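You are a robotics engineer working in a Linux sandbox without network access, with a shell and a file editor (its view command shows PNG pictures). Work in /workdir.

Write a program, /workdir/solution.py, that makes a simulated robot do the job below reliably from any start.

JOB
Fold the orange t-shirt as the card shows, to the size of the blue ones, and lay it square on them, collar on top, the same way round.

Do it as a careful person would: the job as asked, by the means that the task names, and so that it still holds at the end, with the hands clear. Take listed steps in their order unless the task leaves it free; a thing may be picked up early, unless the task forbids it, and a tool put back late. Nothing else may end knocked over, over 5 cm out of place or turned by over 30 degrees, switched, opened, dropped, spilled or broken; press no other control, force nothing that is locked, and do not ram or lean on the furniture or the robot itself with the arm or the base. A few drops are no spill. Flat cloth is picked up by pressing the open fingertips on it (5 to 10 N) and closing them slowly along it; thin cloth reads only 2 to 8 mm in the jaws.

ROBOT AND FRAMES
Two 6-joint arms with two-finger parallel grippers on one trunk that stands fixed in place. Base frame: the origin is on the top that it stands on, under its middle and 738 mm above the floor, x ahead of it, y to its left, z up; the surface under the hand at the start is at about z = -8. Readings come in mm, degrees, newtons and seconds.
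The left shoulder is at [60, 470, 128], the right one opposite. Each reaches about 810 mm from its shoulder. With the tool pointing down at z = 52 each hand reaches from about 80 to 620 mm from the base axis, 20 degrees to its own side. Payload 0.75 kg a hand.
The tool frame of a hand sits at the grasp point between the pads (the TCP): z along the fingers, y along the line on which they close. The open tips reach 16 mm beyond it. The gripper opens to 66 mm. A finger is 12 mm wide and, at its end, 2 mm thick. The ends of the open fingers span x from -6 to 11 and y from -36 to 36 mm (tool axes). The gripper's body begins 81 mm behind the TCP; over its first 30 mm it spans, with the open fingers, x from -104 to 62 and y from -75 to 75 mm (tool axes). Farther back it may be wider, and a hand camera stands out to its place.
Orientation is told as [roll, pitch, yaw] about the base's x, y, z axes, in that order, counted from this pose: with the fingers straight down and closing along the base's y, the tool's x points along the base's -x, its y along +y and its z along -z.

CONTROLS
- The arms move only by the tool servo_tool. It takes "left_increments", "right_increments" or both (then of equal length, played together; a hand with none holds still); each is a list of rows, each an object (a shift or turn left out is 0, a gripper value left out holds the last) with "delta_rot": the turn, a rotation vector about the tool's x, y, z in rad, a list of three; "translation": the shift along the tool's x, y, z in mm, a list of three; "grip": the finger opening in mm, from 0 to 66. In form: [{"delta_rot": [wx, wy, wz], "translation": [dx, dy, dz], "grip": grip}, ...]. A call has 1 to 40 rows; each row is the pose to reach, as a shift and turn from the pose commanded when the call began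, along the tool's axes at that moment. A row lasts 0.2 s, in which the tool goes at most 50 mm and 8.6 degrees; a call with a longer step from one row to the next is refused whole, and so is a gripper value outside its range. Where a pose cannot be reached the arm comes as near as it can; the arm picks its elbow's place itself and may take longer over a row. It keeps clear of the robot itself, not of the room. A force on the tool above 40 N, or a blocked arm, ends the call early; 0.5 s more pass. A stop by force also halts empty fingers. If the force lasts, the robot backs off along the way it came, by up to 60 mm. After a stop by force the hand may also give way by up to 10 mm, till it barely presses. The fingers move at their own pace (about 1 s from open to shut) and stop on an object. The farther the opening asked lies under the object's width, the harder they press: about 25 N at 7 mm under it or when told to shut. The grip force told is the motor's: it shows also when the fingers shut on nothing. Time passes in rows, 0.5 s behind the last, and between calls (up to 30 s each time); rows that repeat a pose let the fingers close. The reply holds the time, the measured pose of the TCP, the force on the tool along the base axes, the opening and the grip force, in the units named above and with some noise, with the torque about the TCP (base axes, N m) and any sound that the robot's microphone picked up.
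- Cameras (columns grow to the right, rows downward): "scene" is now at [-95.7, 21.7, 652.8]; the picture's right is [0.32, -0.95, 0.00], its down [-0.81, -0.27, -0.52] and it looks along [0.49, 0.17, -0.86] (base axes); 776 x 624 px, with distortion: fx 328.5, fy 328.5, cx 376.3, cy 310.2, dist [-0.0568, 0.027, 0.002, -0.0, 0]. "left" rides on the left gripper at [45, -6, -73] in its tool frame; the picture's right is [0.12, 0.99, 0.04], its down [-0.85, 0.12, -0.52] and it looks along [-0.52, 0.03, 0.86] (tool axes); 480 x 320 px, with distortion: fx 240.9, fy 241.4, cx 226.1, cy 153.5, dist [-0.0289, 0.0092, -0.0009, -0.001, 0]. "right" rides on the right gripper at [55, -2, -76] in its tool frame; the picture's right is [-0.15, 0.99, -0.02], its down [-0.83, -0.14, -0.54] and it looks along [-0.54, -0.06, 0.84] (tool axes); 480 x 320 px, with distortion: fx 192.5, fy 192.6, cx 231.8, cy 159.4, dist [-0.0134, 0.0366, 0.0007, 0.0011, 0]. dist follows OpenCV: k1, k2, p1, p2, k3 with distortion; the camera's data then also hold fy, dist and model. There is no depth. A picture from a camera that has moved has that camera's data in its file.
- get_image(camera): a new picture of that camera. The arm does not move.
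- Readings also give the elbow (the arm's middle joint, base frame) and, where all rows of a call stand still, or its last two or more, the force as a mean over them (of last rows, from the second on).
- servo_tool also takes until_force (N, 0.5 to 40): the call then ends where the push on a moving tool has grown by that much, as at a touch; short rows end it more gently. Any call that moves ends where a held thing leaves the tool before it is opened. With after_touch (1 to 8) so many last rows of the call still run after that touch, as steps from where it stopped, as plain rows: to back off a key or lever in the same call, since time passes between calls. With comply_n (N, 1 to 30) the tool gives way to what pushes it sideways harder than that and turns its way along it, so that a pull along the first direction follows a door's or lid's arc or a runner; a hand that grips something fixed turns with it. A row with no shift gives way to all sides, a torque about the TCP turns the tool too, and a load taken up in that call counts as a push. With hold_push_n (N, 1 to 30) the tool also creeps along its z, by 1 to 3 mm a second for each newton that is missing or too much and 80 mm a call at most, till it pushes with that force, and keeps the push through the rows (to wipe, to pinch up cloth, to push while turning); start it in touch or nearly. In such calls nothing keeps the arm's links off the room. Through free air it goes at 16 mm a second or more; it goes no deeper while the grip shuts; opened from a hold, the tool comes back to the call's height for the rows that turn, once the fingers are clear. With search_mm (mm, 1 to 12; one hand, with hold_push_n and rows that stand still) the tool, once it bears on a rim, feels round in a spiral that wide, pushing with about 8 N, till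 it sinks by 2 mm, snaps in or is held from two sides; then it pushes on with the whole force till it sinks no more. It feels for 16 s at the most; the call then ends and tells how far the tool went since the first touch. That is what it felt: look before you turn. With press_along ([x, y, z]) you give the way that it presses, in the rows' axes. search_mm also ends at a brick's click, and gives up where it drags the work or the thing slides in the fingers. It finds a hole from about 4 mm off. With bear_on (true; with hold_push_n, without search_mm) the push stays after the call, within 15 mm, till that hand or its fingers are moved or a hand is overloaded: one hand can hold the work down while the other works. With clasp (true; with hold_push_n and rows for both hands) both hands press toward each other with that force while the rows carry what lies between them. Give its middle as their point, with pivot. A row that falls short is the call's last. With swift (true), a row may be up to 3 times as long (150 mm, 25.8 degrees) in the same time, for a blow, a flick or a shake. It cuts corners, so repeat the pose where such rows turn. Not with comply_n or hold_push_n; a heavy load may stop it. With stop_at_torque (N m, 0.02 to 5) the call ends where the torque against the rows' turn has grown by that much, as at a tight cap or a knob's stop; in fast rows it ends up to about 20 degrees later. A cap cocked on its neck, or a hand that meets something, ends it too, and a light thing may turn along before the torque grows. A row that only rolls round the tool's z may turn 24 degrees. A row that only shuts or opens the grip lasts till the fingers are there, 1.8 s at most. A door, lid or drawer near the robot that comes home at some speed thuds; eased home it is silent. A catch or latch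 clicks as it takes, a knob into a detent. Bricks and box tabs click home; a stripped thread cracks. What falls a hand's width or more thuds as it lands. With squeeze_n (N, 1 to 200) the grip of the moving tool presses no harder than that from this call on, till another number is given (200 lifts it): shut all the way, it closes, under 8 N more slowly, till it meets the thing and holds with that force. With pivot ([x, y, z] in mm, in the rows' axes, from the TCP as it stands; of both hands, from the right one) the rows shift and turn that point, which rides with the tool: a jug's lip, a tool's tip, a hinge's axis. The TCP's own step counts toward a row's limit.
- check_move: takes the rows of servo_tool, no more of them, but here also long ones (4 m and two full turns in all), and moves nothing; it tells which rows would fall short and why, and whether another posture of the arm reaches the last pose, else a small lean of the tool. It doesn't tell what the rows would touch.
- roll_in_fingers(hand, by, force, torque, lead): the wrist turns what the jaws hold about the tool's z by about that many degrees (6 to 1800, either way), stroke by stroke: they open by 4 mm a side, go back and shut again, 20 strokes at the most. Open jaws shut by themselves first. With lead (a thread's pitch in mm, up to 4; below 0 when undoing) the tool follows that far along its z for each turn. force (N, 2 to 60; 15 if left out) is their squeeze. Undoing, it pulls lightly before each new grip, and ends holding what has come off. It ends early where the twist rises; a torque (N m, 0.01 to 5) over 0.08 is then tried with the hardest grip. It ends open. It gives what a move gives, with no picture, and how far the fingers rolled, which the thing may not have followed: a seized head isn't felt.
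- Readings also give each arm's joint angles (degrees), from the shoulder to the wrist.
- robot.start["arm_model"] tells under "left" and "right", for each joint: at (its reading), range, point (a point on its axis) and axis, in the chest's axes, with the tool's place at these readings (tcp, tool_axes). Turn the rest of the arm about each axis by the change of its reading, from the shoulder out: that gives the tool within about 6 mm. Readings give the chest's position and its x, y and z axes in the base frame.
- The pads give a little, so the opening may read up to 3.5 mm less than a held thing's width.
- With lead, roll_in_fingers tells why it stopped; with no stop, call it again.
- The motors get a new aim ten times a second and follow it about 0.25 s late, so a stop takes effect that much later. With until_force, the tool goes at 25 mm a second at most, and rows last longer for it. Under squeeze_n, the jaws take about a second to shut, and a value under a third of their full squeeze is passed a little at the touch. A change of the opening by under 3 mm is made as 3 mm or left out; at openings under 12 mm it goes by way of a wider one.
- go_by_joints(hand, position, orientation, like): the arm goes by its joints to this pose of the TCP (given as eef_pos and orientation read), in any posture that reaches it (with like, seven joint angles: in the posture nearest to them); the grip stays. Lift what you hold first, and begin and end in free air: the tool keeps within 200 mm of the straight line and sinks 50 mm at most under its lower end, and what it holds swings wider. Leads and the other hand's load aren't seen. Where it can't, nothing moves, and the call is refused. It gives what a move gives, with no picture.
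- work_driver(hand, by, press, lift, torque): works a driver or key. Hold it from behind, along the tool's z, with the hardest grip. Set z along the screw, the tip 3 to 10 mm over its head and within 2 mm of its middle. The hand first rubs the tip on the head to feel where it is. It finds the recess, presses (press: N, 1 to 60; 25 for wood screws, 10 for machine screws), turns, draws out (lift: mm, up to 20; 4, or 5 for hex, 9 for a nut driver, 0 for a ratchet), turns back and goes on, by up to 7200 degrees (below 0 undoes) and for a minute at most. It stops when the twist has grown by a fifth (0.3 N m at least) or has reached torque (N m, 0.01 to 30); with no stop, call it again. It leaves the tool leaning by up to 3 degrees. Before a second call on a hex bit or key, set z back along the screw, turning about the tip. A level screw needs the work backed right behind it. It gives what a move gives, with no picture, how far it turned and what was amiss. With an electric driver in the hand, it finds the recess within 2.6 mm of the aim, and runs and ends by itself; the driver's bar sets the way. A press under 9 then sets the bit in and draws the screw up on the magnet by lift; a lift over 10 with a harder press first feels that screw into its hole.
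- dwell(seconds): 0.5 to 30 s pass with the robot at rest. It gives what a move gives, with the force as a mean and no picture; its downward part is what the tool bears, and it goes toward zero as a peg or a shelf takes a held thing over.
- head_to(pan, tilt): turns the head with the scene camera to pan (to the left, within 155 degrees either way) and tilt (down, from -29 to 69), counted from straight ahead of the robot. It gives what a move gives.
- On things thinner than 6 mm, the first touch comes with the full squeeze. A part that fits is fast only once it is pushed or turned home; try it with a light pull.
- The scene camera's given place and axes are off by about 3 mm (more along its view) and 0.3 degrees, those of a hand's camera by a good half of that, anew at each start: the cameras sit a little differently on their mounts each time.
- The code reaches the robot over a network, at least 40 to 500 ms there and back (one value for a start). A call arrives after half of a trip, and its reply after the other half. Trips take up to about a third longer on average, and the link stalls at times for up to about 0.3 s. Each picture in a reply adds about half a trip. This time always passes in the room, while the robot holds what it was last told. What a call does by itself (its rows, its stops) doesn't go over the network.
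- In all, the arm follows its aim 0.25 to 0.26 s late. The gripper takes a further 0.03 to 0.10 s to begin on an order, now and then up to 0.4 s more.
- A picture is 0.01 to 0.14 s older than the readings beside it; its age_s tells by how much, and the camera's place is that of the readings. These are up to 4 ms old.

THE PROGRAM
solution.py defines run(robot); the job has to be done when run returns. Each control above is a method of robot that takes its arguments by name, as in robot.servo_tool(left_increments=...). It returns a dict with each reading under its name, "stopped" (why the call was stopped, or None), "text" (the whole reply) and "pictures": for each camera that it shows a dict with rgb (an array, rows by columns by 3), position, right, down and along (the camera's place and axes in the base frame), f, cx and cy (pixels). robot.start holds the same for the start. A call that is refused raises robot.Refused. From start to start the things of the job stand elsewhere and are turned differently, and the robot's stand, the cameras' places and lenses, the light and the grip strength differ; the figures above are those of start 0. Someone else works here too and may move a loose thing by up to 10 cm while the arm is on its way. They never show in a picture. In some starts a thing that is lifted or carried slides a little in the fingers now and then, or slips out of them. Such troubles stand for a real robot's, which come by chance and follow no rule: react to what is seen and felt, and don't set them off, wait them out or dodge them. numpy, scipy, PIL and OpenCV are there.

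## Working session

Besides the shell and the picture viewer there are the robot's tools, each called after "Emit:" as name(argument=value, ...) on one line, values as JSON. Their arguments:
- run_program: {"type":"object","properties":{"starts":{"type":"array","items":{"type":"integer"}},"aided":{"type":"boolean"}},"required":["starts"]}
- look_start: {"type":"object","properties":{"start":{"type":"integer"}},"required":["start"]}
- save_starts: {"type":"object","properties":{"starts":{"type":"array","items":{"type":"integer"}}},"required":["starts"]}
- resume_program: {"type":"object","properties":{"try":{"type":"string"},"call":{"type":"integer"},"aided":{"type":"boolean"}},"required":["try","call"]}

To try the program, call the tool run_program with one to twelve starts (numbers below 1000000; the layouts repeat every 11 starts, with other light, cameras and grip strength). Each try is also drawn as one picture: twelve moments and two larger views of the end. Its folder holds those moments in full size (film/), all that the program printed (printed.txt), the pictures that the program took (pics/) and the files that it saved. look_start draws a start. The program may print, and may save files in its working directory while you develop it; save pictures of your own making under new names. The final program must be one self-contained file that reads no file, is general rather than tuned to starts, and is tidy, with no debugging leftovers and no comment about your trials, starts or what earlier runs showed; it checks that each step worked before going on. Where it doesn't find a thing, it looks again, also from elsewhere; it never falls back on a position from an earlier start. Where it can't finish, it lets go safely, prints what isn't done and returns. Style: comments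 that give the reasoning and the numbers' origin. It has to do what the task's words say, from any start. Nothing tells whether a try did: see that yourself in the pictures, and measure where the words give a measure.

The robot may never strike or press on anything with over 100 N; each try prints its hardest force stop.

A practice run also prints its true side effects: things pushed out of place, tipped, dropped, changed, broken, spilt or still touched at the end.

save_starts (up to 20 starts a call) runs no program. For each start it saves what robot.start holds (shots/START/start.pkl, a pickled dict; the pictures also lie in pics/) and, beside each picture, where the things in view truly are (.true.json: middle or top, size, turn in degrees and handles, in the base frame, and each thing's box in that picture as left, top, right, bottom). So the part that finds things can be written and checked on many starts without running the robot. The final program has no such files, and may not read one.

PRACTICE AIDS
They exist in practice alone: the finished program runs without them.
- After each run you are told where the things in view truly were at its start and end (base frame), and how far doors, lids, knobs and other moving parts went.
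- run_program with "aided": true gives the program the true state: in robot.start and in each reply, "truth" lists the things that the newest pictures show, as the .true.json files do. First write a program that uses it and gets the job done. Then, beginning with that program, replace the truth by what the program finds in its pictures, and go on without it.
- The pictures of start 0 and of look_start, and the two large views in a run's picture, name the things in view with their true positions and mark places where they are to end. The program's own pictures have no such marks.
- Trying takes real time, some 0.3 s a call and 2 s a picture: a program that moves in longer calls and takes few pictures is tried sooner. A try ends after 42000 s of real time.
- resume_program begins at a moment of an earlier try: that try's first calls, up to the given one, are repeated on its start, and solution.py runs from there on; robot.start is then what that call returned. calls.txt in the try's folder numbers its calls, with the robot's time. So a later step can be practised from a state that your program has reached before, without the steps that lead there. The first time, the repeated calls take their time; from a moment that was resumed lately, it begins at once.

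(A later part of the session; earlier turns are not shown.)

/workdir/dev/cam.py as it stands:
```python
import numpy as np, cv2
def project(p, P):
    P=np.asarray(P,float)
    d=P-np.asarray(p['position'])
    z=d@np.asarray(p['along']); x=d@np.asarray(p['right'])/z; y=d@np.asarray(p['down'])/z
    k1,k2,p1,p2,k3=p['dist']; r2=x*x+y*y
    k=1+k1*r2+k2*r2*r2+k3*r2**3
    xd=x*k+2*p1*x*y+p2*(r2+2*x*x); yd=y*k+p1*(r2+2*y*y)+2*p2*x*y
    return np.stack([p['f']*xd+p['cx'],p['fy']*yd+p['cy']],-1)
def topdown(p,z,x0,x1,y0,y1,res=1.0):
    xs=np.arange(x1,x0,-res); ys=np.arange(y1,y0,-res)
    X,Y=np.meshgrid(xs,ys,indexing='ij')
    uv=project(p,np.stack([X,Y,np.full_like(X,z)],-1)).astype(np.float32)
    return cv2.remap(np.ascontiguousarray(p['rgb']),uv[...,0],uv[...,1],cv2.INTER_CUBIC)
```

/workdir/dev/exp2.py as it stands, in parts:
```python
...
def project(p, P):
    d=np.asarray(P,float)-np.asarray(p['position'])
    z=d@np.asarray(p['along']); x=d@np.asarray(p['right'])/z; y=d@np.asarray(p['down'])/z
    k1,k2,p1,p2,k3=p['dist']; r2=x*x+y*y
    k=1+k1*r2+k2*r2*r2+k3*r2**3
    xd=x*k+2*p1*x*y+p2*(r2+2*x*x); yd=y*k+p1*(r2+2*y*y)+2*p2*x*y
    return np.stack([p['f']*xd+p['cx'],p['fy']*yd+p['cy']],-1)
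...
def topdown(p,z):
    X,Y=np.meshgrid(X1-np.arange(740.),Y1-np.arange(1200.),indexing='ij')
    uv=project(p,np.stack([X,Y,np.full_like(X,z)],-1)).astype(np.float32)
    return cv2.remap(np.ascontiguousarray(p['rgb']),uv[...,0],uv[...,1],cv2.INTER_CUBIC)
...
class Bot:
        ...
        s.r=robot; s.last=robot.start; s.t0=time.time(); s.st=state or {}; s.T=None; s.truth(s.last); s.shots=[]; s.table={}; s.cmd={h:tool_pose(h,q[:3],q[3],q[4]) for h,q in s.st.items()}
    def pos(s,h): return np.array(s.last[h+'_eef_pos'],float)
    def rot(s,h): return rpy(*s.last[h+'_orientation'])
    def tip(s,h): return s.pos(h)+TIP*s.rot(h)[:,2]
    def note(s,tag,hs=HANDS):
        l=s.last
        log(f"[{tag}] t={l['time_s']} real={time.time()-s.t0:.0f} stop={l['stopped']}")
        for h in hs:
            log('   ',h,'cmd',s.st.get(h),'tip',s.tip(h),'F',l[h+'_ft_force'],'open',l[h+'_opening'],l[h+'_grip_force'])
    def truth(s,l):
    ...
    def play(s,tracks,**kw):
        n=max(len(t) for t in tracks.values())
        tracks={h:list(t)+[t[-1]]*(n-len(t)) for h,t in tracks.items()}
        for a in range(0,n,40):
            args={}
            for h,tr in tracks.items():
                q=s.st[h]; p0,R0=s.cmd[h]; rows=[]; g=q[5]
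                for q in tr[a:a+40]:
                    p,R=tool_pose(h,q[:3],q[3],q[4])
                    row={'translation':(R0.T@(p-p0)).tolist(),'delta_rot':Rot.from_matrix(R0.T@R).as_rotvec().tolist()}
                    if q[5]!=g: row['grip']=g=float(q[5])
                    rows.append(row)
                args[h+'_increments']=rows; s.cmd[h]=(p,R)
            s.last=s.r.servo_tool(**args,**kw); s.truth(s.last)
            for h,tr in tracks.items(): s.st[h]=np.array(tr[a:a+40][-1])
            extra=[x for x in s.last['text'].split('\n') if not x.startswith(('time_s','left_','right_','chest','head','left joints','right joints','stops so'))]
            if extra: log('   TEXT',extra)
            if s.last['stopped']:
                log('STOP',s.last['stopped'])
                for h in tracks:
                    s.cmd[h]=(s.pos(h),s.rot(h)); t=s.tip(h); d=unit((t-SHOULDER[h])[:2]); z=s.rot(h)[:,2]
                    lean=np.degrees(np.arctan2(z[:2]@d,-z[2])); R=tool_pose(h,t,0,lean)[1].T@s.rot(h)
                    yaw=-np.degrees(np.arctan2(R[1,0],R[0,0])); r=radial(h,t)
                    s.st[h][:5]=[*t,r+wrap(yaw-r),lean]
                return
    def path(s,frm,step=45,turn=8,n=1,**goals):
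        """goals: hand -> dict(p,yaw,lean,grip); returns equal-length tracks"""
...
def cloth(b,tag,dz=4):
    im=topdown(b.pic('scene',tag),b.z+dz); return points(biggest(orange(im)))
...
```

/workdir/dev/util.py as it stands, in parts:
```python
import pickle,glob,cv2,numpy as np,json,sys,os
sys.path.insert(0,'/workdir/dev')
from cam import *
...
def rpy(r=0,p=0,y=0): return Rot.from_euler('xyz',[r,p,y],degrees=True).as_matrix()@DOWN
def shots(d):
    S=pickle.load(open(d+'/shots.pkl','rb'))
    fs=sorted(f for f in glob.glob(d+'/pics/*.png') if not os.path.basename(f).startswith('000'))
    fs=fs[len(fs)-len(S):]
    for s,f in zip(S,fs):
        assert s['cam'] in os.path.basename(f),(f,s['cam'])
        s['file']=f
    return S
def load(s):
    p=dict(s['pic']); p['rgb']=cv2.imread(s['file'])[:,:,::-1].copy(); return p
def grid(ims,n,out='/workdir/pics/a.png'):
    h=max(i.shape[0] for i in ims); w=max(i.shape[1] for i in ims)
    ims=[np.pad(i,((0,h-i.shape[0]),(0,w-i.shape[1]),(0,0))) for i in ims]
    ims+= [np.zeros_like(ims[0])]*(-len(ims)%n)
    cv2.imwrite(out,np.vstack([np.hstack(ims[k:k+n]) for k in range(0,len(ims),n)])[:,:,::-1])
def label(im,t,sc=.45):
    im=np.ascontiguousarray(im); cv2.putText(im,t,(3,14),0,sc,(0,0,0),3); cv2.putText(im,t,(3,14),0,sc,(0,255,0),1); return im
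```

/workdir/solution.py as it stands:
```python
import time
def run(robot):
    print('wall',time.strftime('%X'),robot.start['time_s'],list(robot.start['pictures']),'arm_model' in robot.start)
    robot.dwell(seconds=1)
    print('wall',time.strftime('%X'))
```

View /workdir/pics/a.png

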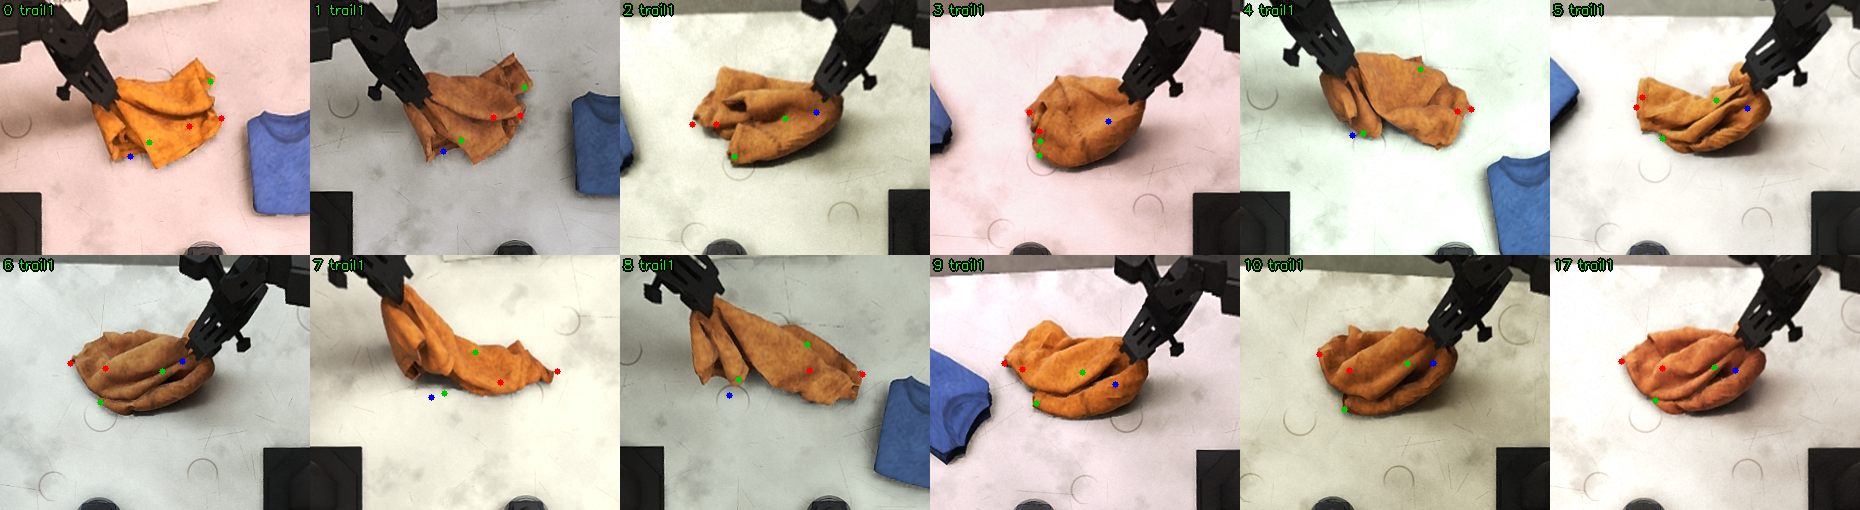

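```bash
mkdir -p /workdir/src; cd /workdir; cat > src/10_geometry.py <<'E'
import itertools

import cv2
import numpy as np
from scipy import ndimage
from scipy.spatial.transform import Rotation

# ---------------------------------------------------------------------------
# Geometry.  Lengths are in mm and angles in degrees, in the base frame.
# ---------------------------------------------------------------------------


def unit(v):
    v = np.asarray(v, float)
    return v / max(np.linalg.norm(v), 1e-9)


def dist(a, b):
    return np.linalg.norm(np.asarray(a, float) - b, axis=-1)


def heading(v):
    return np.degrees(np.arctan2(v[1], v[0]))


def toward(angle):
    return np.array([np.cos(np.radians(angle)), np.sin(np.radians(angle))])


def left_of(v):
    return np.array([-v[1], v[0]], float)


def wrap(angle, period=360):
    return (angle + period / 2) % period - period / 2


def at(xy, z):
    return np.array([xy[0], xy[1], z], float)


class Trouble(Exception):
    """A step did not work; the caller lets go, looks again and goes on from what it sees."""


E
cat > src/20_arms.py <<'E'
# ---------------------------------------------------------------------------
# The arms.  A hand's aim is [x, y, z, yaw, lean x, lean y, opening]: the point
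# between the fingertips, the turn about the vertical, and the way and angle in
# which the fingers point off the vertical.
# ---------------------------------------------------------------------------

HANDS = ("left", "right")
SIDE = {"left": 1, "right": -1}
OTHER = {"left": "right", "right": "left"}
SHOULDER = {hand: np.array([60.0, 470.0 * SIDE[hand], 128.0]) for hand in HANDS}
UPPER_ARM, FOREARM, WRIST = 305.9, 300.0, 200.0    # distances of the joint points in arm_model
TIP = 16.0                                         # the fingertips reach this far beyond the TCP
DOWN = np.diag([-1.0, 1.0, -1.0])                  # the tool's axes at orientation [0, 0, 0]
MAST_RADIUS = 30.0                                 # the trunk, as the scene camera shows it
# Balls (x, y, z in tool axes from the TCP, radius) that cover fingers, rail, cameras and wrist.
HAND_BALLS = np.array([[0, -25, -10, 14], [0, 25, -10, 14], [0, -35, -55, 20], [0, 35, -55, 20],
                       [0, -52, -105, 30], [0, 0, -105, 32], [0, 52, -105, 30], [50, 0, -78, 20],
                       [-45, 0, -115, 30], [-78, 0, -110, 32], [0, 0, -150, 40], [0, 0, -200, 40]], float)


def tool_axes(aim):
    lean = Rotation.from_rotvec([aim[5], -aim[4], 0.0], degrees=True)
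    return (lean * Rotation.from_euler("z", aim[3], degrees=True)).as_matrix() @ DOWN


def tool_pose(aim):
    axes = tool_axes(aim)
    return aim[:3] - TIP * axes[:, 2], axes


def outward(hand, point):
    """The level direction in which the arm points when its hand is at this point."""
    return unit(np.asarray(point, float)[:2] - SHOULDER[hand][:2])


def elbow(hand, aim):
    """Where the elbow is for this aim, or None if a joint would come within about 5 degrees of its end."""
    axes = tool_axes(aim)
    wrist = aim[:3] - (WRIST + TIP) * axes[:, 2] - SHOULDER[hand]
    out, span = np.hypot(wrist[0], wrist[1]), np.linalg.norm(wrist)
    if not (out > 70 and 130 < span < UPPER_ARM + FOREARM - 11):
        return None
    slope = np.arctan2(out, wrist[2]) - np.arccos((UPPER_ARM**2 + span**2 - FOREARM**2) / (2 * UPPER_ARM * span))
    joint = UPPER_ARM * at(np.sin(slope) * wrist[:2] / out, np.cos(slope))
    forearm = (wrist - joint) / FOREARM
    hinge = unit(np.cross(forearm, axes[:, 2]))
    bend, roll, twist = np.degrees(np.arccos(np.clip(
        [forearm @ axes[:, 2], hinge[:2] @ left_of(wrist[:2] / out), hinge @ axes[:, 1]], -1, 1)))
    # A nearly straight wrist is avoided too: the forearm would have to spin there.
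    if np.degrees(slope) < 78 and 14 < bend < 121 and roll < 80 and twist < 168:
        return SHOULDER[hand] + joint
    return None


def within_reach(hand, aim):
    """The aim with the least extra lean that the arm needs to get there, or None."""
    out = outward(hand, aim)
    for extra in sorted(range(-60, 100, 2), key=abs):
        leant = aim.copy()
        leant[4:6] += extra * out
        if elbow(hand, leant) is not None:
            return leant
    return None


def balls(hand, aim):
    """Balls in the base frame that cover this hand and its forearm."""
    tcp, axes = tool_pose(aim)
    centres = tcp + HAND_BALLS[:, :3] @ axes.T
    forearm = np.linspace(centres[-1], elbow(hand, aim), 7)[1:]
    return np.vstack([np.column_stack([centres, HAND_BALLS[:, 3]]), np.column_stack([forearm, np.full(6, 35.0)])])


def gap(a, b):
    return (dist(a[:, None, :3], b[None, :, :3]) - a[:, None, 3] - b[None, :, 3]).min()


def mast_gap(a):
    return (np.hypot(a[:, 0], a[:, 1]) - a[:, 3]).min() - MAST_RADIUS


def give(hand, point):
    """mm by which the soft arm yields to 1 N from below; it grows with the square of the lever."""
    return dist(point[:2], SHOULDER[hand][:2]) ** 2 / 3.5e5


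class Arms:
    """Moves both hands through absolute aims and keeps track of the commanded poses."""

    def __init__(self, robot):
        self.robot = robot
        self.reply = robot.start
        self.aim = {hand: self.measured(hand) for hand in HANDS}
        self.unsure = set(HANDS)    # hands whose commanded pose is known only as well as it is measured

    def opening(self, hand):
        return self.reply[hand + "_opening"]

    def measured(self, hand):
        turn = Rotation.from_euler("xyz", self.reply[hand + "_orientation"], degrees=True)
        fingers = turn.apply([0.0, 0.0, -1.0])
        tip = np.array(self.reply[hand + "_eef_pos"]) + TIP * fingers
        lean = unit(fingers[:2]) * np.degrees(np.arccos(np.clip(-fingers[2], -1, 1)))
        upright = Rotation.from_rotvec([-lean[1], lean[0], 0.0], degrees=True) * turn
        arm = heading(outward(hand, tip))
        yaw = arm + wrap(heading(upright.apply([1.0, 0.0, 0.0])) - arm)
        return np.array([*tip, yaw, *lean, np.clip(self.opening(hand), 0, 66)])

    def jump(self, hand, aim):
        """Goes to an aim by the joints, which also makes the commanded pose exactly known."""
        tcp, axes = tool_pose(aim)
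        angles = Rotation.from_matrix(axes @ DOWN).as_euler("xyz", degrees=True)
        self.reply = self.robot.go_by_joints(hand=hand, position=tcp.tolist(), orientation=angles.tolist())
        self.aim[hand][:6] = (self.measured(hand) if self.reply["stopped"] else aim)[:6]
        if not self.reply["stopped"]:
            self.unsure.discard(hand)

    def go(self, *legs, **options):
        """Plays legs one after the other.  A leg maps hands to aims and may give "step"
        (mm a row at most) and "rows" (so many at least); an empty leg waits for one row."""
        hands = [hand for hand in HANDS if any(hand in leg for leg in legs)]
        rows = [{hand: self.aim[hand] for hand in hands}]
        for leg in legs:
            rows += self._rows(rows[-1], leg, 3 if options.get("swift") else 1)
        for first in range(1, len(rows), 40):
            self._play(rows[first:first + 40], options)

    @staticmethod
    def _rows(start, leg, haste):
        def reach(hand, aim):
            leant = within_reach(hand, np.array(aim, float))
            if leant is None:
                raise Trouble(f"the {hand} hand cannot reach {np.round(aim[:3])}")
            return leant

        def stride(a, b):
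            # A row may shift by 50 mm and turn by 8.6 degrees.
            (p, r), (q, s) = tool_pose(a), tool_pose(b)
            turn = np.degrees(Rotation.from_matrix(r.T @ s).magnitude())
            return max(dist(p, q) / leg.get("step", 48 * haste), turn / (8.3 * haste))

        end = {hand: reach(hand, leg.get(hand, aim)) for hand, aim in start.items()}
        count = max(leg.get("rows", 1), *(int(np.ceil(stride(start[hand], end[hand]))) for hand in start))
        for count in range(count, count + 40):
            rows = [{hand: reach(hand, aim + (end[hand] - aim) * k / count) for hand, aim in start.items()}
                    for k in range(1, count + 1)]
            if all(stride(a[hand], b[hand]) <= 1 for a, b in zip([start] + rows, rows) for hand in start):
                return rows
        raise Trouble("there is no smooth way for the hands")

    def _play(self, rows, options):
        increments = {}
        for hand in rows[0]:
            origin, axes = tool_pose(self.aim[hand])
            increments[hand + "_increments"] = [
                {"translation": (axes.T @ (tool_pose(row[hand])[0] - origin)).tolist(),
                 "delta_rot": Rotation.from_matrix(axes.T @ tool_axes(row[hand])).as_rotvec().tolist(),
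                 "grip": float(np.clip(row[hand][6], 0, 66))} for row in rows]
        self.reply = self.robot.servo_tool(**increments, **options)
        for hand, aim in rows[-1].items():
            self.aim[hand] = aim.copy()
        if self.reply["stopped"]:
            # After a stop the robot takes the measured pose as the commanded one.
            for hand in rows[0]:
                self.aim[hand][:6] = self.measured(hand)[:6]
                self.unsure.add(hand)
            raise Trouble(self.reply["stopped"])


def changed(aim, to=None, by=(0, 0, 0), z=None, yaw=None, lean=None, grip=None):
    """A copy of an aim with some of its parts replaced."""
    aim = np.array(aim, float)
    if to is not None:
        aim[:len(to)] = to
    for where, value in ((2, z), (3, yaw), (slice(4, 6), lean), (6, grip)):
        if value is not None:
            aim[where] = value
    aim[:3] += by
    return aim


def postures(hand, point, closing, slack):
    """Ways to stand both fingertips level at a point, closing along a direction give or take
    slack degrees, as (cost, aim, balls), the best first.  Only a lean about the closing line
    keeps the tips level; beyond 40 degrees the hand's camera comes too near the table."""
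    arm, found = heading(outward(hand, point)), []
    for off, flip in itertools.product(np.arange(-slack, slack + 1, 15), (90, -90)):
        yaw = arm + wrap(heading(closing) + off + flip - arm)
        for lean in range(-40, 41, 8):
            aim = np.array([*point, yaw, *(lean * toward(yaw)), 0.0])
            if abs(yaw - arm) < 125 and all(elbow(hand, changed(aim, by=[0, 0, dz])) is not None for dz in (-10, 25)):
                body = balls(hand, aim)
                if mast_gap(body) > 15:
                    found.append((abs(off) + 0.6 * abs(lean) + 0.1 * abs(yaw - arm), aim, body))
    return sorted(found, key=lambda way: way[0])


def best_postures(wishes, slack):
    """The cheapest postures for {hand: (point, closing)} in which the hands clear each other,
    as (cost, {hand: aim}); (inf, None) if there are none."""
    ways = [postures(hand, point, closing, slack) for hand, (point, closing) in wishes.items()]
    for choice in sorted(itertools.product(*ways), key=lambda choice: sum(way[0] for way in choice))[:3000]:
        if len(choice) == 1 or gap(choice[0][2], choice[1][2]) > 20:
            return sum(way[0] for way in choice), {hand: way[1] for hand, way in zip(wishes, choice)}
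    return np.inf, None


E
cat > src/30_vision.py <<'E'
# ---------------------------------------------------------------------------
# Seeing.  Pictures are redrawn as maps of a level plane, 1 mm a pixel, with x
# upward and y to the left.
# ---------------------------------------------------------------------------

MAP_X, MAP_Y = 660, 620        # the far and the left border of a map
MAP_SHAPE = (720, 1240)


def project(picture, points):
    """The pixels at which a camera sees points of the base frame."""
    rays = np.asarray(points, float) - picture["position"]
    depth = np.maximum(rays @ picture["along"], 1.0)
    x, y = rays @ picture["right"] / depth, rays @ picture["down"] / depth
    k1, k2, p1, p2, k3 = picture["dist"]
    r2 = x * x + y * y
    radial = 1 + r2 * (k1 + r2 * (k2 + r2 * k3))
    return np.stack([picture["cx"] + picture["f"] * (x * radial + 2 * p1 * x * y + p2 * (r2 + 2 * x * x)),
                     picture["cy"] + picture["fy"] * (y * radial + 2 * p2 * x * y + p1 * (r2 + 2 * y * y))], -1)


def level_map(picture, z):
    """The map of the plane at height z, with the colours scaled so that the table is white (1, 1, 1)."""
    rows, columns = np.indices(MAP_SHAPE)
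    pixels = project(picture, np.stack([MAP_X - rows, MAP_Y - columns, np.full(MAP_SHAPE, z)], -1))
    pixels = pixels.astype(np.float32)
    rgb = cv2.remap(picture["rgb"].astype(np.float32), pixels[..., 0], pixels[..., 1], cv2.INTER_LINEAR)
    # The table is the brightest thing between the arms and covers over half of that space.
    sample = rgb[MAP_X - 520:MAP_X - 60:6, MAP_Y - 360:MAP_Y + 360:6].reshape(-1, 3)
    light = sample.sum(1)
    return cv2.GaussianBlur(rgb, (0, 0), 1) / np.median(sample[light >= np.median(light)], 0)


def places(mask):
    """Base-frame x and y of a mask's pixels."""
    rows, columns = np.nonzero(mask)
    return np.column_stack([MAP_X - rows, MAP_Y - columns]).astype(float)


def value_at(image, points):
    points = np.asarray(points, float)
    rows = np.clip(np.round(MAP_X - points[..., 0]).astype(int), 0, MAP_SHAPE[0] - 1)
    columns = np.clip(np.round(MAP_Y - points[..., 1]).astype(int), 0, MAP_SHAPE[1] - 1)
    return image[rows, columns]


def disc(radius):
    return cv2.getStructuringElement(cv2.MORPH_ELLIPSE, (2 * radius + 1, 2 * radius + 1))


def largest(mask):
    """The largest patch of a mask, with its holes filled."""
    mask = cv2.morphologyEx(mask.astype(np.uint8), cv2.MORPH_OPEN, disc(2))
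    count, labels, stats, _ = cv2.connectedComponentsWithStats(mask)
    if count < 2:
        return np.zeros(mask.shape, bool)
    return ndimage.binary_fill_holes(labels == 1 + stats[1:, cv2.CC_STAT_AREA].argmax())


def is_orange(colours):
    # The cloth's blue is about a quarter of its red; the table's, also in the cloth's warm shadow, over 3/4.
    red, green, blue = np.moveaxis(colours, -1, 0)
    return (blue < 0.58 * red) & (green < 0.84 * red) & (red > 0.13)


def is_blue(colours):
    red, green, blue = np.moveaxis(colours, -1, 0)
    return (red < 0.75 * blue) & (green < 0.92 * blue) & (blue > 0.24)


def outline(mask):
    """The border of a patch as points 2 mm apart, counterclockwise."""
    contours, _ = cv2.findContours(mask.astype(np.uint8), cv2.RETR_EXTERNAL, cv2.CHAIN_APPROX_NONE)
    pixels = max(contours, key=len)[:, 0].astype(float)
    line = ndimage.gaussian_filter1d([MAP_X, MAP_Y] - pixels[:, ::-1], 2, axis=0, mode="wrap")
    way = np.concatenate([[0], np.cumsum(dist(line[1:], line[:-1]))])
    return np.column_stack([np.interp(np.arange(0, way[-1], 2.0), way, line[:, k]) for k in (0, 1)])


class Shirt:
    """What one picture shows of the orange shirt, taken to lie at height z."""

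    def __init__(self, picture, z):
        self.picture = picture
        self.colours = level_map(picture, z)
        self.mask = largest(is_orange(self.colours))
        self.points = places(self.mask)
        self.area = len(self.points)

    def corners(self):
        """The outline's corners as (tip, direction in which it points, angle)."""
        line = outline(self.mask)
        # The share of a disc round a border point that the cloth covers tells the angle there.
        cover = cv2.filter2D(self.mask.astype(np.float32), -1, disc(30) / disc(30).sum())
        angles = ndimage.gaussian_filter1d(360 * value_at(cover, line), 1.5, mode="wrap")
        sharpest = (angles == ndimage.minimum_filter1d(angles, 31, mode="wrap")) & (angles < 155)
        return [(tip, self.pointing(tip), angle) for tip, angle in zip(line[sharpest], angles[sharpest])]

    def pointing(self, tip):
        return unit(tip - self.points[dist(self.points, tip) < 45].mean(0))

    def farthest(self, direction):
        return self.points[np.argmax(self.points @ np.asarray(direction, float))]


E
cat > dev/mock.py <<'E'
"""Crude offline stand-in: ideal arms + single-layer PBD cloth. Only for catching coding errors."""
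import sys,pickle,json,os; sys.path.insert(0,'/workdir/dev')
from util import *
from scipy.spatial import Delaunay
HALF=np.array([[0,0],[147,0],[140,255],[172,240],[222,305],[128,385],[55,402],[50,412],[0,400]],float)
if os.path.exists('/workdir/dev/half.npy'): HALF=np.load('/workdir/dev/half.npy')
POLY=np.vstack([HALF[1:],(HALF*[-1,1])[-2:0:-1]])
def mesh(h=19):
    B=np.vstack([np.linspace(a,b,max(1,round(np.linalg.norm(b-a)/h)),endpoint=False) for a,b in zip(POLY,np.roll(POLY,-1,0))])
    c=POLY.astype(np.float32)
    I=[(x+(j%2)*h/2,y) for j,y in enumerate(np.arange(0,430,h*.866)) for x in np.arange(-14*h,260,h)]
    U=np.vstack([B,[p for p in I if cv2.pointPolygonTest(c,(float(p[0]),float(p[1])),True)>h*.5]])
    T=Delaunay(U).simplices; T=T[[cv2.pointPolygonTest(c,tuple(map(float,U[t].mean(0))),True)>1 for t in T]]
    return U,T
U,TRI=mesh()
ED={}
for t in TRI:
    for k in range(3): ED.setdefault(tuple(sorted((t[k],t[k-1]))),[]).append(t[k-2])
E=np.array(list(ED)); EB=np.array([v for v in ED.values() if len(v)==2])
def colour(E):
    out=[]
    for e in E:
        for used,l in out:
            if e[0] not in used and e[1] not in used: used.update(e); l.append(e); break
        else: out.append((set(e),[e]))
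    return [(np.array(l)[:,0],np.array(l)[:,1],np.linalg.norm(U[np.array(l)[:,0]]-U[np.array(l)[:,1]],axis=1)) for _,l in out]
CE,CB=colour(E),colour(EB)
near=lambda p:int(np.linalg.norm(U-p,axis=1).argmin())
KEY=[near(HALF[1]*[-1,1]),near(HALF[1]),near(HALF[4]),near(HALF[4]*[-1,1]),near(HALF[-1])]
class Mock:
    class Refused(Exception): pass
    def __init__(s,start,state='heap',seed=0,sol=None):
        s.rng=np.random.default_rng(seed); s.sol=sol
        s0=pickle.load(open(f'/workdir/shots/{start}/start.pkl','rb')); s.cam=s0['pictures']['scene']
        th=json.load(open(f'/workdir/shots/{start%11}/pics/000_scene.true.json'))['things']
        s.blue=sorted([t for t in th if 'blue' in t['name']],key=lambda t:t['top_z']); c=[t for t in th if 'orange' in t['name']][0]['centre']
        s.z=s.blue[1]['top_z']-40; s.t=0; s.busy=0; s.pics=[]
        s.pose={h:(np.array(s0[h+'_eef_pos'],float),rpy(*s0[h+'_orientation'])) for h in('left','right')}
        s.grip={h:66. for h in s.pose}; s.held={}; s.land=np.zeros(len(U))
        s.pilepoly=np.array(s.blue[1]['corners'],np.float32)[:,:2]
        if state=='heap':
            a=s.rng.uniform(0,6.28); W=(U-U.mean(0))@np.array([[np.cos(a),np.sin(a)],[-np.sin(a),np.cos(a)]])*[1,s.rng.choice([-1,1])]
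            s.X=np.column_stack([W+c[:2],np.full(len(U),s.z+450.)])+s.rng.normal(0,2,(len(U),3)); s.V=np.zeros_like(s.X)
            i=s.rng.integers(len(U)); p=np.array([c[0],c[1],s.z+450.]); s.X+=p-s.X[i]
            for k in range(260): s.step({0:([i],(p-[0,0,max(0,k-120)*3])[None])})
            for k in range(30): s.step({})
        else:
            y0=100 if s.blue[1]['centre'][1]<0 else -90
            s.X=np.column_stack([U[:,1]+120,y0-U[:,0]*(-1 if state=='down' else 1),np.full(len(U),s.z+2.)]); s.V=np.zeros_like(s.X)
        s.start={**s.reply(),'arm_model':s0['arm_model'],'pictures':{'scene':s.render()}}
    def step(s,pins,dt=.02):
        s.V[:,2]-=9810*dt; s.V*=.93; P=s.X+s.V*dt; w=np.ones(len(U))
        for i,p in pins.values(): w[i]=0; P[i]=p
        a=s.pilepoly; e=np.roll(a,-1,0)-a; d=s.X[:,None,:2]-a; cr=e[:,0]*d[...,1]-e[:,1]*d[...,0]
        floor=s.z+2+38*((cr>0).all(1)|(cr<0).all(1))
        on=(P[:,2]<floor)&(w>0); P[on,:2]=s.X[on,:2]; P[on,2]=floor[on]+s.rng.uniform(0,.5,on.sum()); w[on]=.3
        for it in range(3):
            for i,p in pins.values():
                d=P-p[0]; L=np.linalg.norm(d,axis=1)+1e-9; P-=d*(np.maximum(0,1-1.02*np.linalg.norm(U-U[i[0]],axis=1)/L)*(w>0))[:,None]
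            for grp,k in([(CB,.12)] if it==0 else [])+[(CE,1.)]:
                for a,b,r in grp:
                    d=P[a]-P[b]; L=np.sqrt((d*d).sum(1))+1e-9; d*=(k*(L-r)/L/(w[a]+w[b]+1e-9))[:,None]
                    P[a]-=d*w[a,None]; P[b]+=d*w[b,None]
            P[:,2]=np.maximum(P[:,2],floor)
        m=P[:,:2]-s.X[:,:2]; L=np.linalg.norm(m,axis=1)+1e-9; P[on,:2]-=(m*np.minimum(1,1.2/L)[:,None])[on]
        s.clock=getattr(s,'clock',0)+1; s.land[P[:,2]>floor+14]=s.clock
        s.V=(P-s.X)/dt; s.X=P
    def truth(s):
        X=np.round(s.X)
        return [dict(name='orange t-shirt',centre=X.mean(0).round().tolist(),own_corners=X[KEY[:4]].tolist(),neck=X[KEY[4]].tolist(),top_z=X[:,2].max(),lies_open=.5,corners=X[KEY[:4]].tolist())]+s.blue[::-1]
    def reply(s):
        o={'stopped':None,'text':'','pictures':{},'time_s':round(s.t,1),'truth':s.truth()}
        for h,(p,R) in s.pose.items():
            o[h+'_eef_pos']=s.actual(h).tolist(); o[h+'_orientation']=Rot.from_matrix(R@DOWN).as_euler('xyz',degrees=True).tolist()
            o[h+'_opening']=max(s.grip[h],4 if h in s.held else 0); o[h+'_grip_force']=20*(s.grip[h]<1); o[h+'_ft_force']=[0,0,4+max(0,s.actual(h)[2]-p[2])]
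        return o
    def actual(s,h):
        p,R=s.pose[h]; p=p+[0,0,max(0,s.z-(p[2]+16*R[2,2]))]
        if len(s.held)==2:
            o='left' if h=='right' else 'right'; d=p+16*R[:,2]-s.pose[o][0]-16*s.pose[o][1][:,2]; L=np.linalg.norm(d)
            m=np.linalg.norm(U[s.held[h]][:,None]-U[s.held[o]][None],axis=-1).min()+10
            if L>m: p=p-d/L*(L-m)*.4
        return p
    def go_by_joints(s,hand,position,orientation):
        s.pose[hand]=(np.array(position),rpy(*orientation)); s.t+=1.5; return s.reply()
    def dwell(s,seconds): s.t+=seconds; return s.reply()
    def check_move(s,**k): return {**s.reply(),'text':'all rows are reached'}
    def head_to(s,pan,tilt):
        a,t=np.radians([pan,tilt]); u=np.array([np.cos(a),np.sin(a),0]); al=u*np.cos(t)-[0,0,np.sin(t)]; r=np.array([u[1],-u[0],0])
        s.cam={**s.cam,'along':al,'right':r,'down':np.cross(al,r),'position':np.array([-88,70*u[1],657.])}; s.t+=1.2; return s.reply()
    def servo_tool(s,swift=False,**kw):
        inc={k.split('_')[0]:v for k,v in kw.items() if k.endswith('increments')}; json.dumps(kw)
        n={len(v) for v in inc.values()}; assert len(n)==1 and 1<=max(n)<=40
        base=dict(s.pose); f=3 if swift else 1; awake=0
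        for k in range(max(n)+2):
            prev={h:s.actual(h)+16*s.pose[h][1][:,2] for h in s.pose}
            for h,rows in inc.items():
                r=rows[min(k,len(rows)-1)]; p0,R0=base[h]; p=p0+R0@r['translation']; R=R0@Rot.from_rotvec(r['delta_rot']).as_matrix()
                assert np.linalg.norm(p-s.pose[h][0])<=50*f and np.degrees(Rot.from_matrix(R.T@s.pose[h][1]).magnitude())<=8.6*f
                s.pose[h]=(p,R); g=r.get('grip',s.grip[h]); assert 0<=g<=66
                tip=p+16*R[:,2]
                if tip[2]<s.z-20: print('MOCK: deep',h,tip)
                if g<3 and s.grip[h]>=3:
                    d=np.linalg.norm(s.X[:,:2]-tip[:2],axis=1)+np.maximum(0,abs(s.X[:,2]-tip[2])-50)
                    i=np.nonzero(d<max(13,d.min()+1))[0]
                    if d.min()<22: s.held[h]=i[np.argsort(d[i])]
                if g>8: s.held.pop(h,None)
                s.grip[h]=g
            if s.held: awake=4
            if awake:
                awake-=1; s.busy+=.2; cur={h:s.actual(h)+16*s.pose[h][1][:,2] for h in s.held}
                for j in range(1,11): s.step({h:(i,np.tile(prev[h]+(cur[h]-prev[h])*j/10+[0,0,4],(len(i),1))) for h,i in s.held.items()})
            s.t+=.2
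        return s.reply()
    def render(s):
        im=np.full((624,776,3),200,np.uint8); px=lambda P:np.round(project(s.cam,P)*16).astype(np.int32)
        for t in s.blue:
            C=np.array(t['corners'],float); i=np.argsort(C[:,2]); a=C[i[:2],:2].mean(0); b=C[i[2:],:2].mean(0); u=(b-a)/np.linalg.norm(b-a); v=np.array([-u[1],u[0]])
            f=lambda L:px(np.array([[*(a+u*y+v*x),t['top_z']-10] for x,y in L]))
            cv2.fillPoly(im,[f([(-75,8),(75,8),(82,16),(89,195),(55,212),(50,222),(25,213),(0,211),(-25,213),(-50,222),(-55,212),(-89,195),(-82,16)])],(70,110,180),cv2.LINE_AA,4)
            cv2.polylines(im,[f([(55*np.cos(q),212-52*np.sin(q)) for q in np.linspace(0,3.14,12)])],False,(55,88,145),6,cv2.LINE_AA,4)
        X=s.X; n=np.cross(X[TRI[:,1]]-X[TRI[:,0]],X[TRI[:,2]]-X[TRI[:,0]]); front=(n*(s.cam['position']-X[TRI[:,0]])).sum(1)>0
        c=U[TRI].mean(1); fish=((c[:,0]/52)**2+((c[:,1]-275)/24)**2<1)&~front; wave=(abs(c[:,0])<55)&(abs(c[:,1]-228)<5)&~front
        uv=px(X)
        for k in np.argsort(s.land[TRI].mean(1)+X[TRI,2].mean(1)*.01):
            cv2.fillConvexPoly(im,uv[TRI[k]],(205,205,195) if fish[k] else (70,55,65) if wave[k] else (190,110,40),8,4)
        s.pics.append(im); return {**s.cam,'rgb':im}
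    def get_image(s,camera): s.t+=.2; return {**s.reply(),'pictures':{camera:s.render()}}
E
cat > dev/trace.py <<'E'


# ===== development tracing (not part of the final program) =====
import pickle as _pickle, time as _time, sys as _sys
np.set_printoptions(precision=1, suppress=True, linewidth=220)
_LOG = open('log.txt', 'w', buffering=1)
def log(*a): _LOG.write(' '.join(f'{x:.2f}' if isinstance(x, float) else str(x) for x in a) + '\n')
class Spy:
    def __init__(s, robot):
        s.r = robot; s.start = robot.start; s.Refused = robot.Refused; s.n = 0; s.t0 = _time.time(); s.T = None; s.B = None; s.shots = []; s.job = None; s.marks = []; s.see(robot.start)
    def see(s, o):
        for th in o.get('truth') or []:
            if 'orange' in th['name']: s.T = th
        b = [th for th in o.get('truth') or [] if 'blue' in th['name']]
        if b: s.B = max(b, key=lambda t: t['top_z'])
    def __getattr__(s, name):
        def call(**kw):
            f = _sys._getframe(1); st = []
            while f and f.f_code.co_name not in ('run', '<module>'):
                if f.f_code.co_name not in ('go', '_play', 'do', 'attempt', 'picture', 'look'): st.append(f.f_code.co_name)
                f = f.f_back
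            tag = '.'.join(st[:3][::-1])
            try: o = getattr(s.r, name)(**kw)
            except s.Refused as e: log('REFUSED', tag, e); raise
            s.n += 1; s.see(o)
            line = f"{s.n} t={o.get('time_s')} r={_time.time()-s.t0:.0f} {name[:5]} {tag}"
            for h in HANDS:
                if name != 'check_move' and (h + '_increments' in kw or kw.get('hand') == h):
                    a = Arms.__new__(Arms); a.reply = o
                    line += f" | {h[0]} {a.measured(h)} g{o[h+'_grip_force']:.0f} F{np.round(o[h+'_ft_force']).astype(int)}"
            if name == 'get_image':
                p = o['pictures'][kw['camera']]
                s.shots.append(dict(tag=tag, n=s.n, cam=kw['camera'], pic={k: v for k, v in p.items() if k != 'rgb'}, T=s.T, B=s.B, marks=[],
                                    st={h: v.copy() for h, v in s.job.arms.aim.items()}, z=getattr(s.job, 'table', -5), yc=getattr(s.job, 'lane', 0),
                                    job={k: v for k, v in vars(s.job).items() if isinstance(v, (int, float, str, dict))}))
                s.save()
                if s.T: line += f" {np.array(s.T['own_corners'] + [s.T['neck']]).astype(int).tolist()} open {s.T['lies_open']} top {s.T['top_z']}"
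            log(' '.join(line.split()))
            extra = [x for x in o['text'].split('\n') if x and not x.startswith(('time_s', 'left_', 'right_', 'chest', 'head', 'left joints', 'right joints', 'stops so', 'picture'))]
            if extra and name != 'get_image': log('   TEXT', extra)
            return o
        return call
    def save(s): _pickle.dump(s.shots, open('shots.pkl', 'wb'))
    def mark(s, *pts):
        sc = [x for x in s.shots if x['cam'] == 'scene']
        if sc: sc[-1]['marks'].append(np.array([np.asarray(p, float)[:2] for p in pts])); s.save()
E
cat > dev/runmock.py <<'E'
import sys,os,runpy,time,shutil,traceback; sys.path.insert(0,'/workdir/dev')
from mock import *
state=sys.argv[1]
for st in map(int,sys.argv[2].split(',')):
    d=f'/workdir/runs/mock_start{st}'; shutil.rmtree(d,ignore_errors=True); os.makedirs(d+'/pics'); os.chdir(d); t=time.time()
    m=Mock(st,state,seed=st+100*int(sys.argv[3]) if len(sys.argv)>3 else st)
    try: runpy.run_path('/workdir/solution.py')['run'](m)
    except Exception: traceback.print_exc()
    S=pickle.load(open('shots.pkl','rb')) if os.path.exists('shots.pkl') else []
    for k,(im,s) in enumerate(zip(m.pics[1:],S)): cv2.imwrite(f'pics/{k+1:03d}_{s["cam"]}.png',im[:,:,::-1])
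    print('start',st,'robot s',round(m.t),'busy',round(m.busy),'real',round(time.time()-t))
E
cat > dev/sheet.py <<'E'
import sys; sys.path.insert(0,'/workdir/dev')
from util import *
run=sys.argv[1]; tags=sys.argv[2].split(','); res=float(sys.argv[3]); ncol=int(sys.argv[4])
ds=sorted(sum([glob.glob(f'/workdir/runs/{r}_*') for r in run.split(',')],[]),key=lambda d:(int(d.split('start')[1].split('_')[0]),d))
if len(sys.argv)>5 and sys.argv[5]!='all': ds=[d for d in ds if d.split('start')[1].split('_')[0] in sys.argv[5].split(',')]
mode=sys.argv[6] if len(sys.argv)>6 else ''
ims=[]
for d in ds:
    S=shots(d); row=[]
    sel=[s for s in S if tags==['*'] or any(t in s['tag'] or t==str(s.get('n')) for t in tags)]
    if 'last' in mode: sel=sel[-(ncol if 'row' in mode else 1):]
    for s in sel:
        p=load(s)
        if s['cam']!='scene':
            if 'hand' not in mode: continue
            im=cv2.resize(p['rgb'],None,fx=1.25/res,fy=1.25/res,interpolation=cv2.INTER_AREA)
        elif any(v[2]>150 and v[-1]<1 for v in s['st'].values()):
            if 'air' not in mode: continue
            c=project(p,np.mean([v[:3]-[0,0,min(v[2]/2,130)] for v in s['st'].values() if v[-1]<1],0)); r=150
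            im=cv2.resize(cv2.getRectSubPix(p['rgb'],(2*r,int(2*r*.92)),(float(c[0]),float(c[1]))),None,fx=300/r/res,fy=300/r/res,interpolation=cv2.INTER_AREA)
        else:
            yc=np.clip(s['T']['centre'][1],-350,350) if s.get('T') else s.get('yc',0)
            z=s.get('z',-5)+4
            im=topdown(p,z,40,600,yc-300,yc+300,res); f=lambda q:(int((yc+300-q[1])/res),int((600-q[0])/res))
            if s.get('T'):
                for q,c in zip(s['T']['own_corners']+[s['T']['neck']],[(255,0,0)]*2+[(0,200,0)]*2+[(0,0,255)]): cv2.circle(im,f(q),2,c,-1)
            for m in s.get('marks',[]):
                cv2.polylines(im,[np.array([f(q) for q in m],np.int32)],False,(0,255,255),1); cv2.circle(im,f(m[0]),3,(0,255,255),1)
        row.append(label(im,d.split('start')[1]+f" #{s.get('n','')} "+s['tag'][-22:],.4))
    ims+=(row+[np.zeros((2,2,3),np.uint8)]*(-len(row)%ncol)) if 'row' in mode else row
grid(ims,ncol)
E
```

```text
(no output)
```

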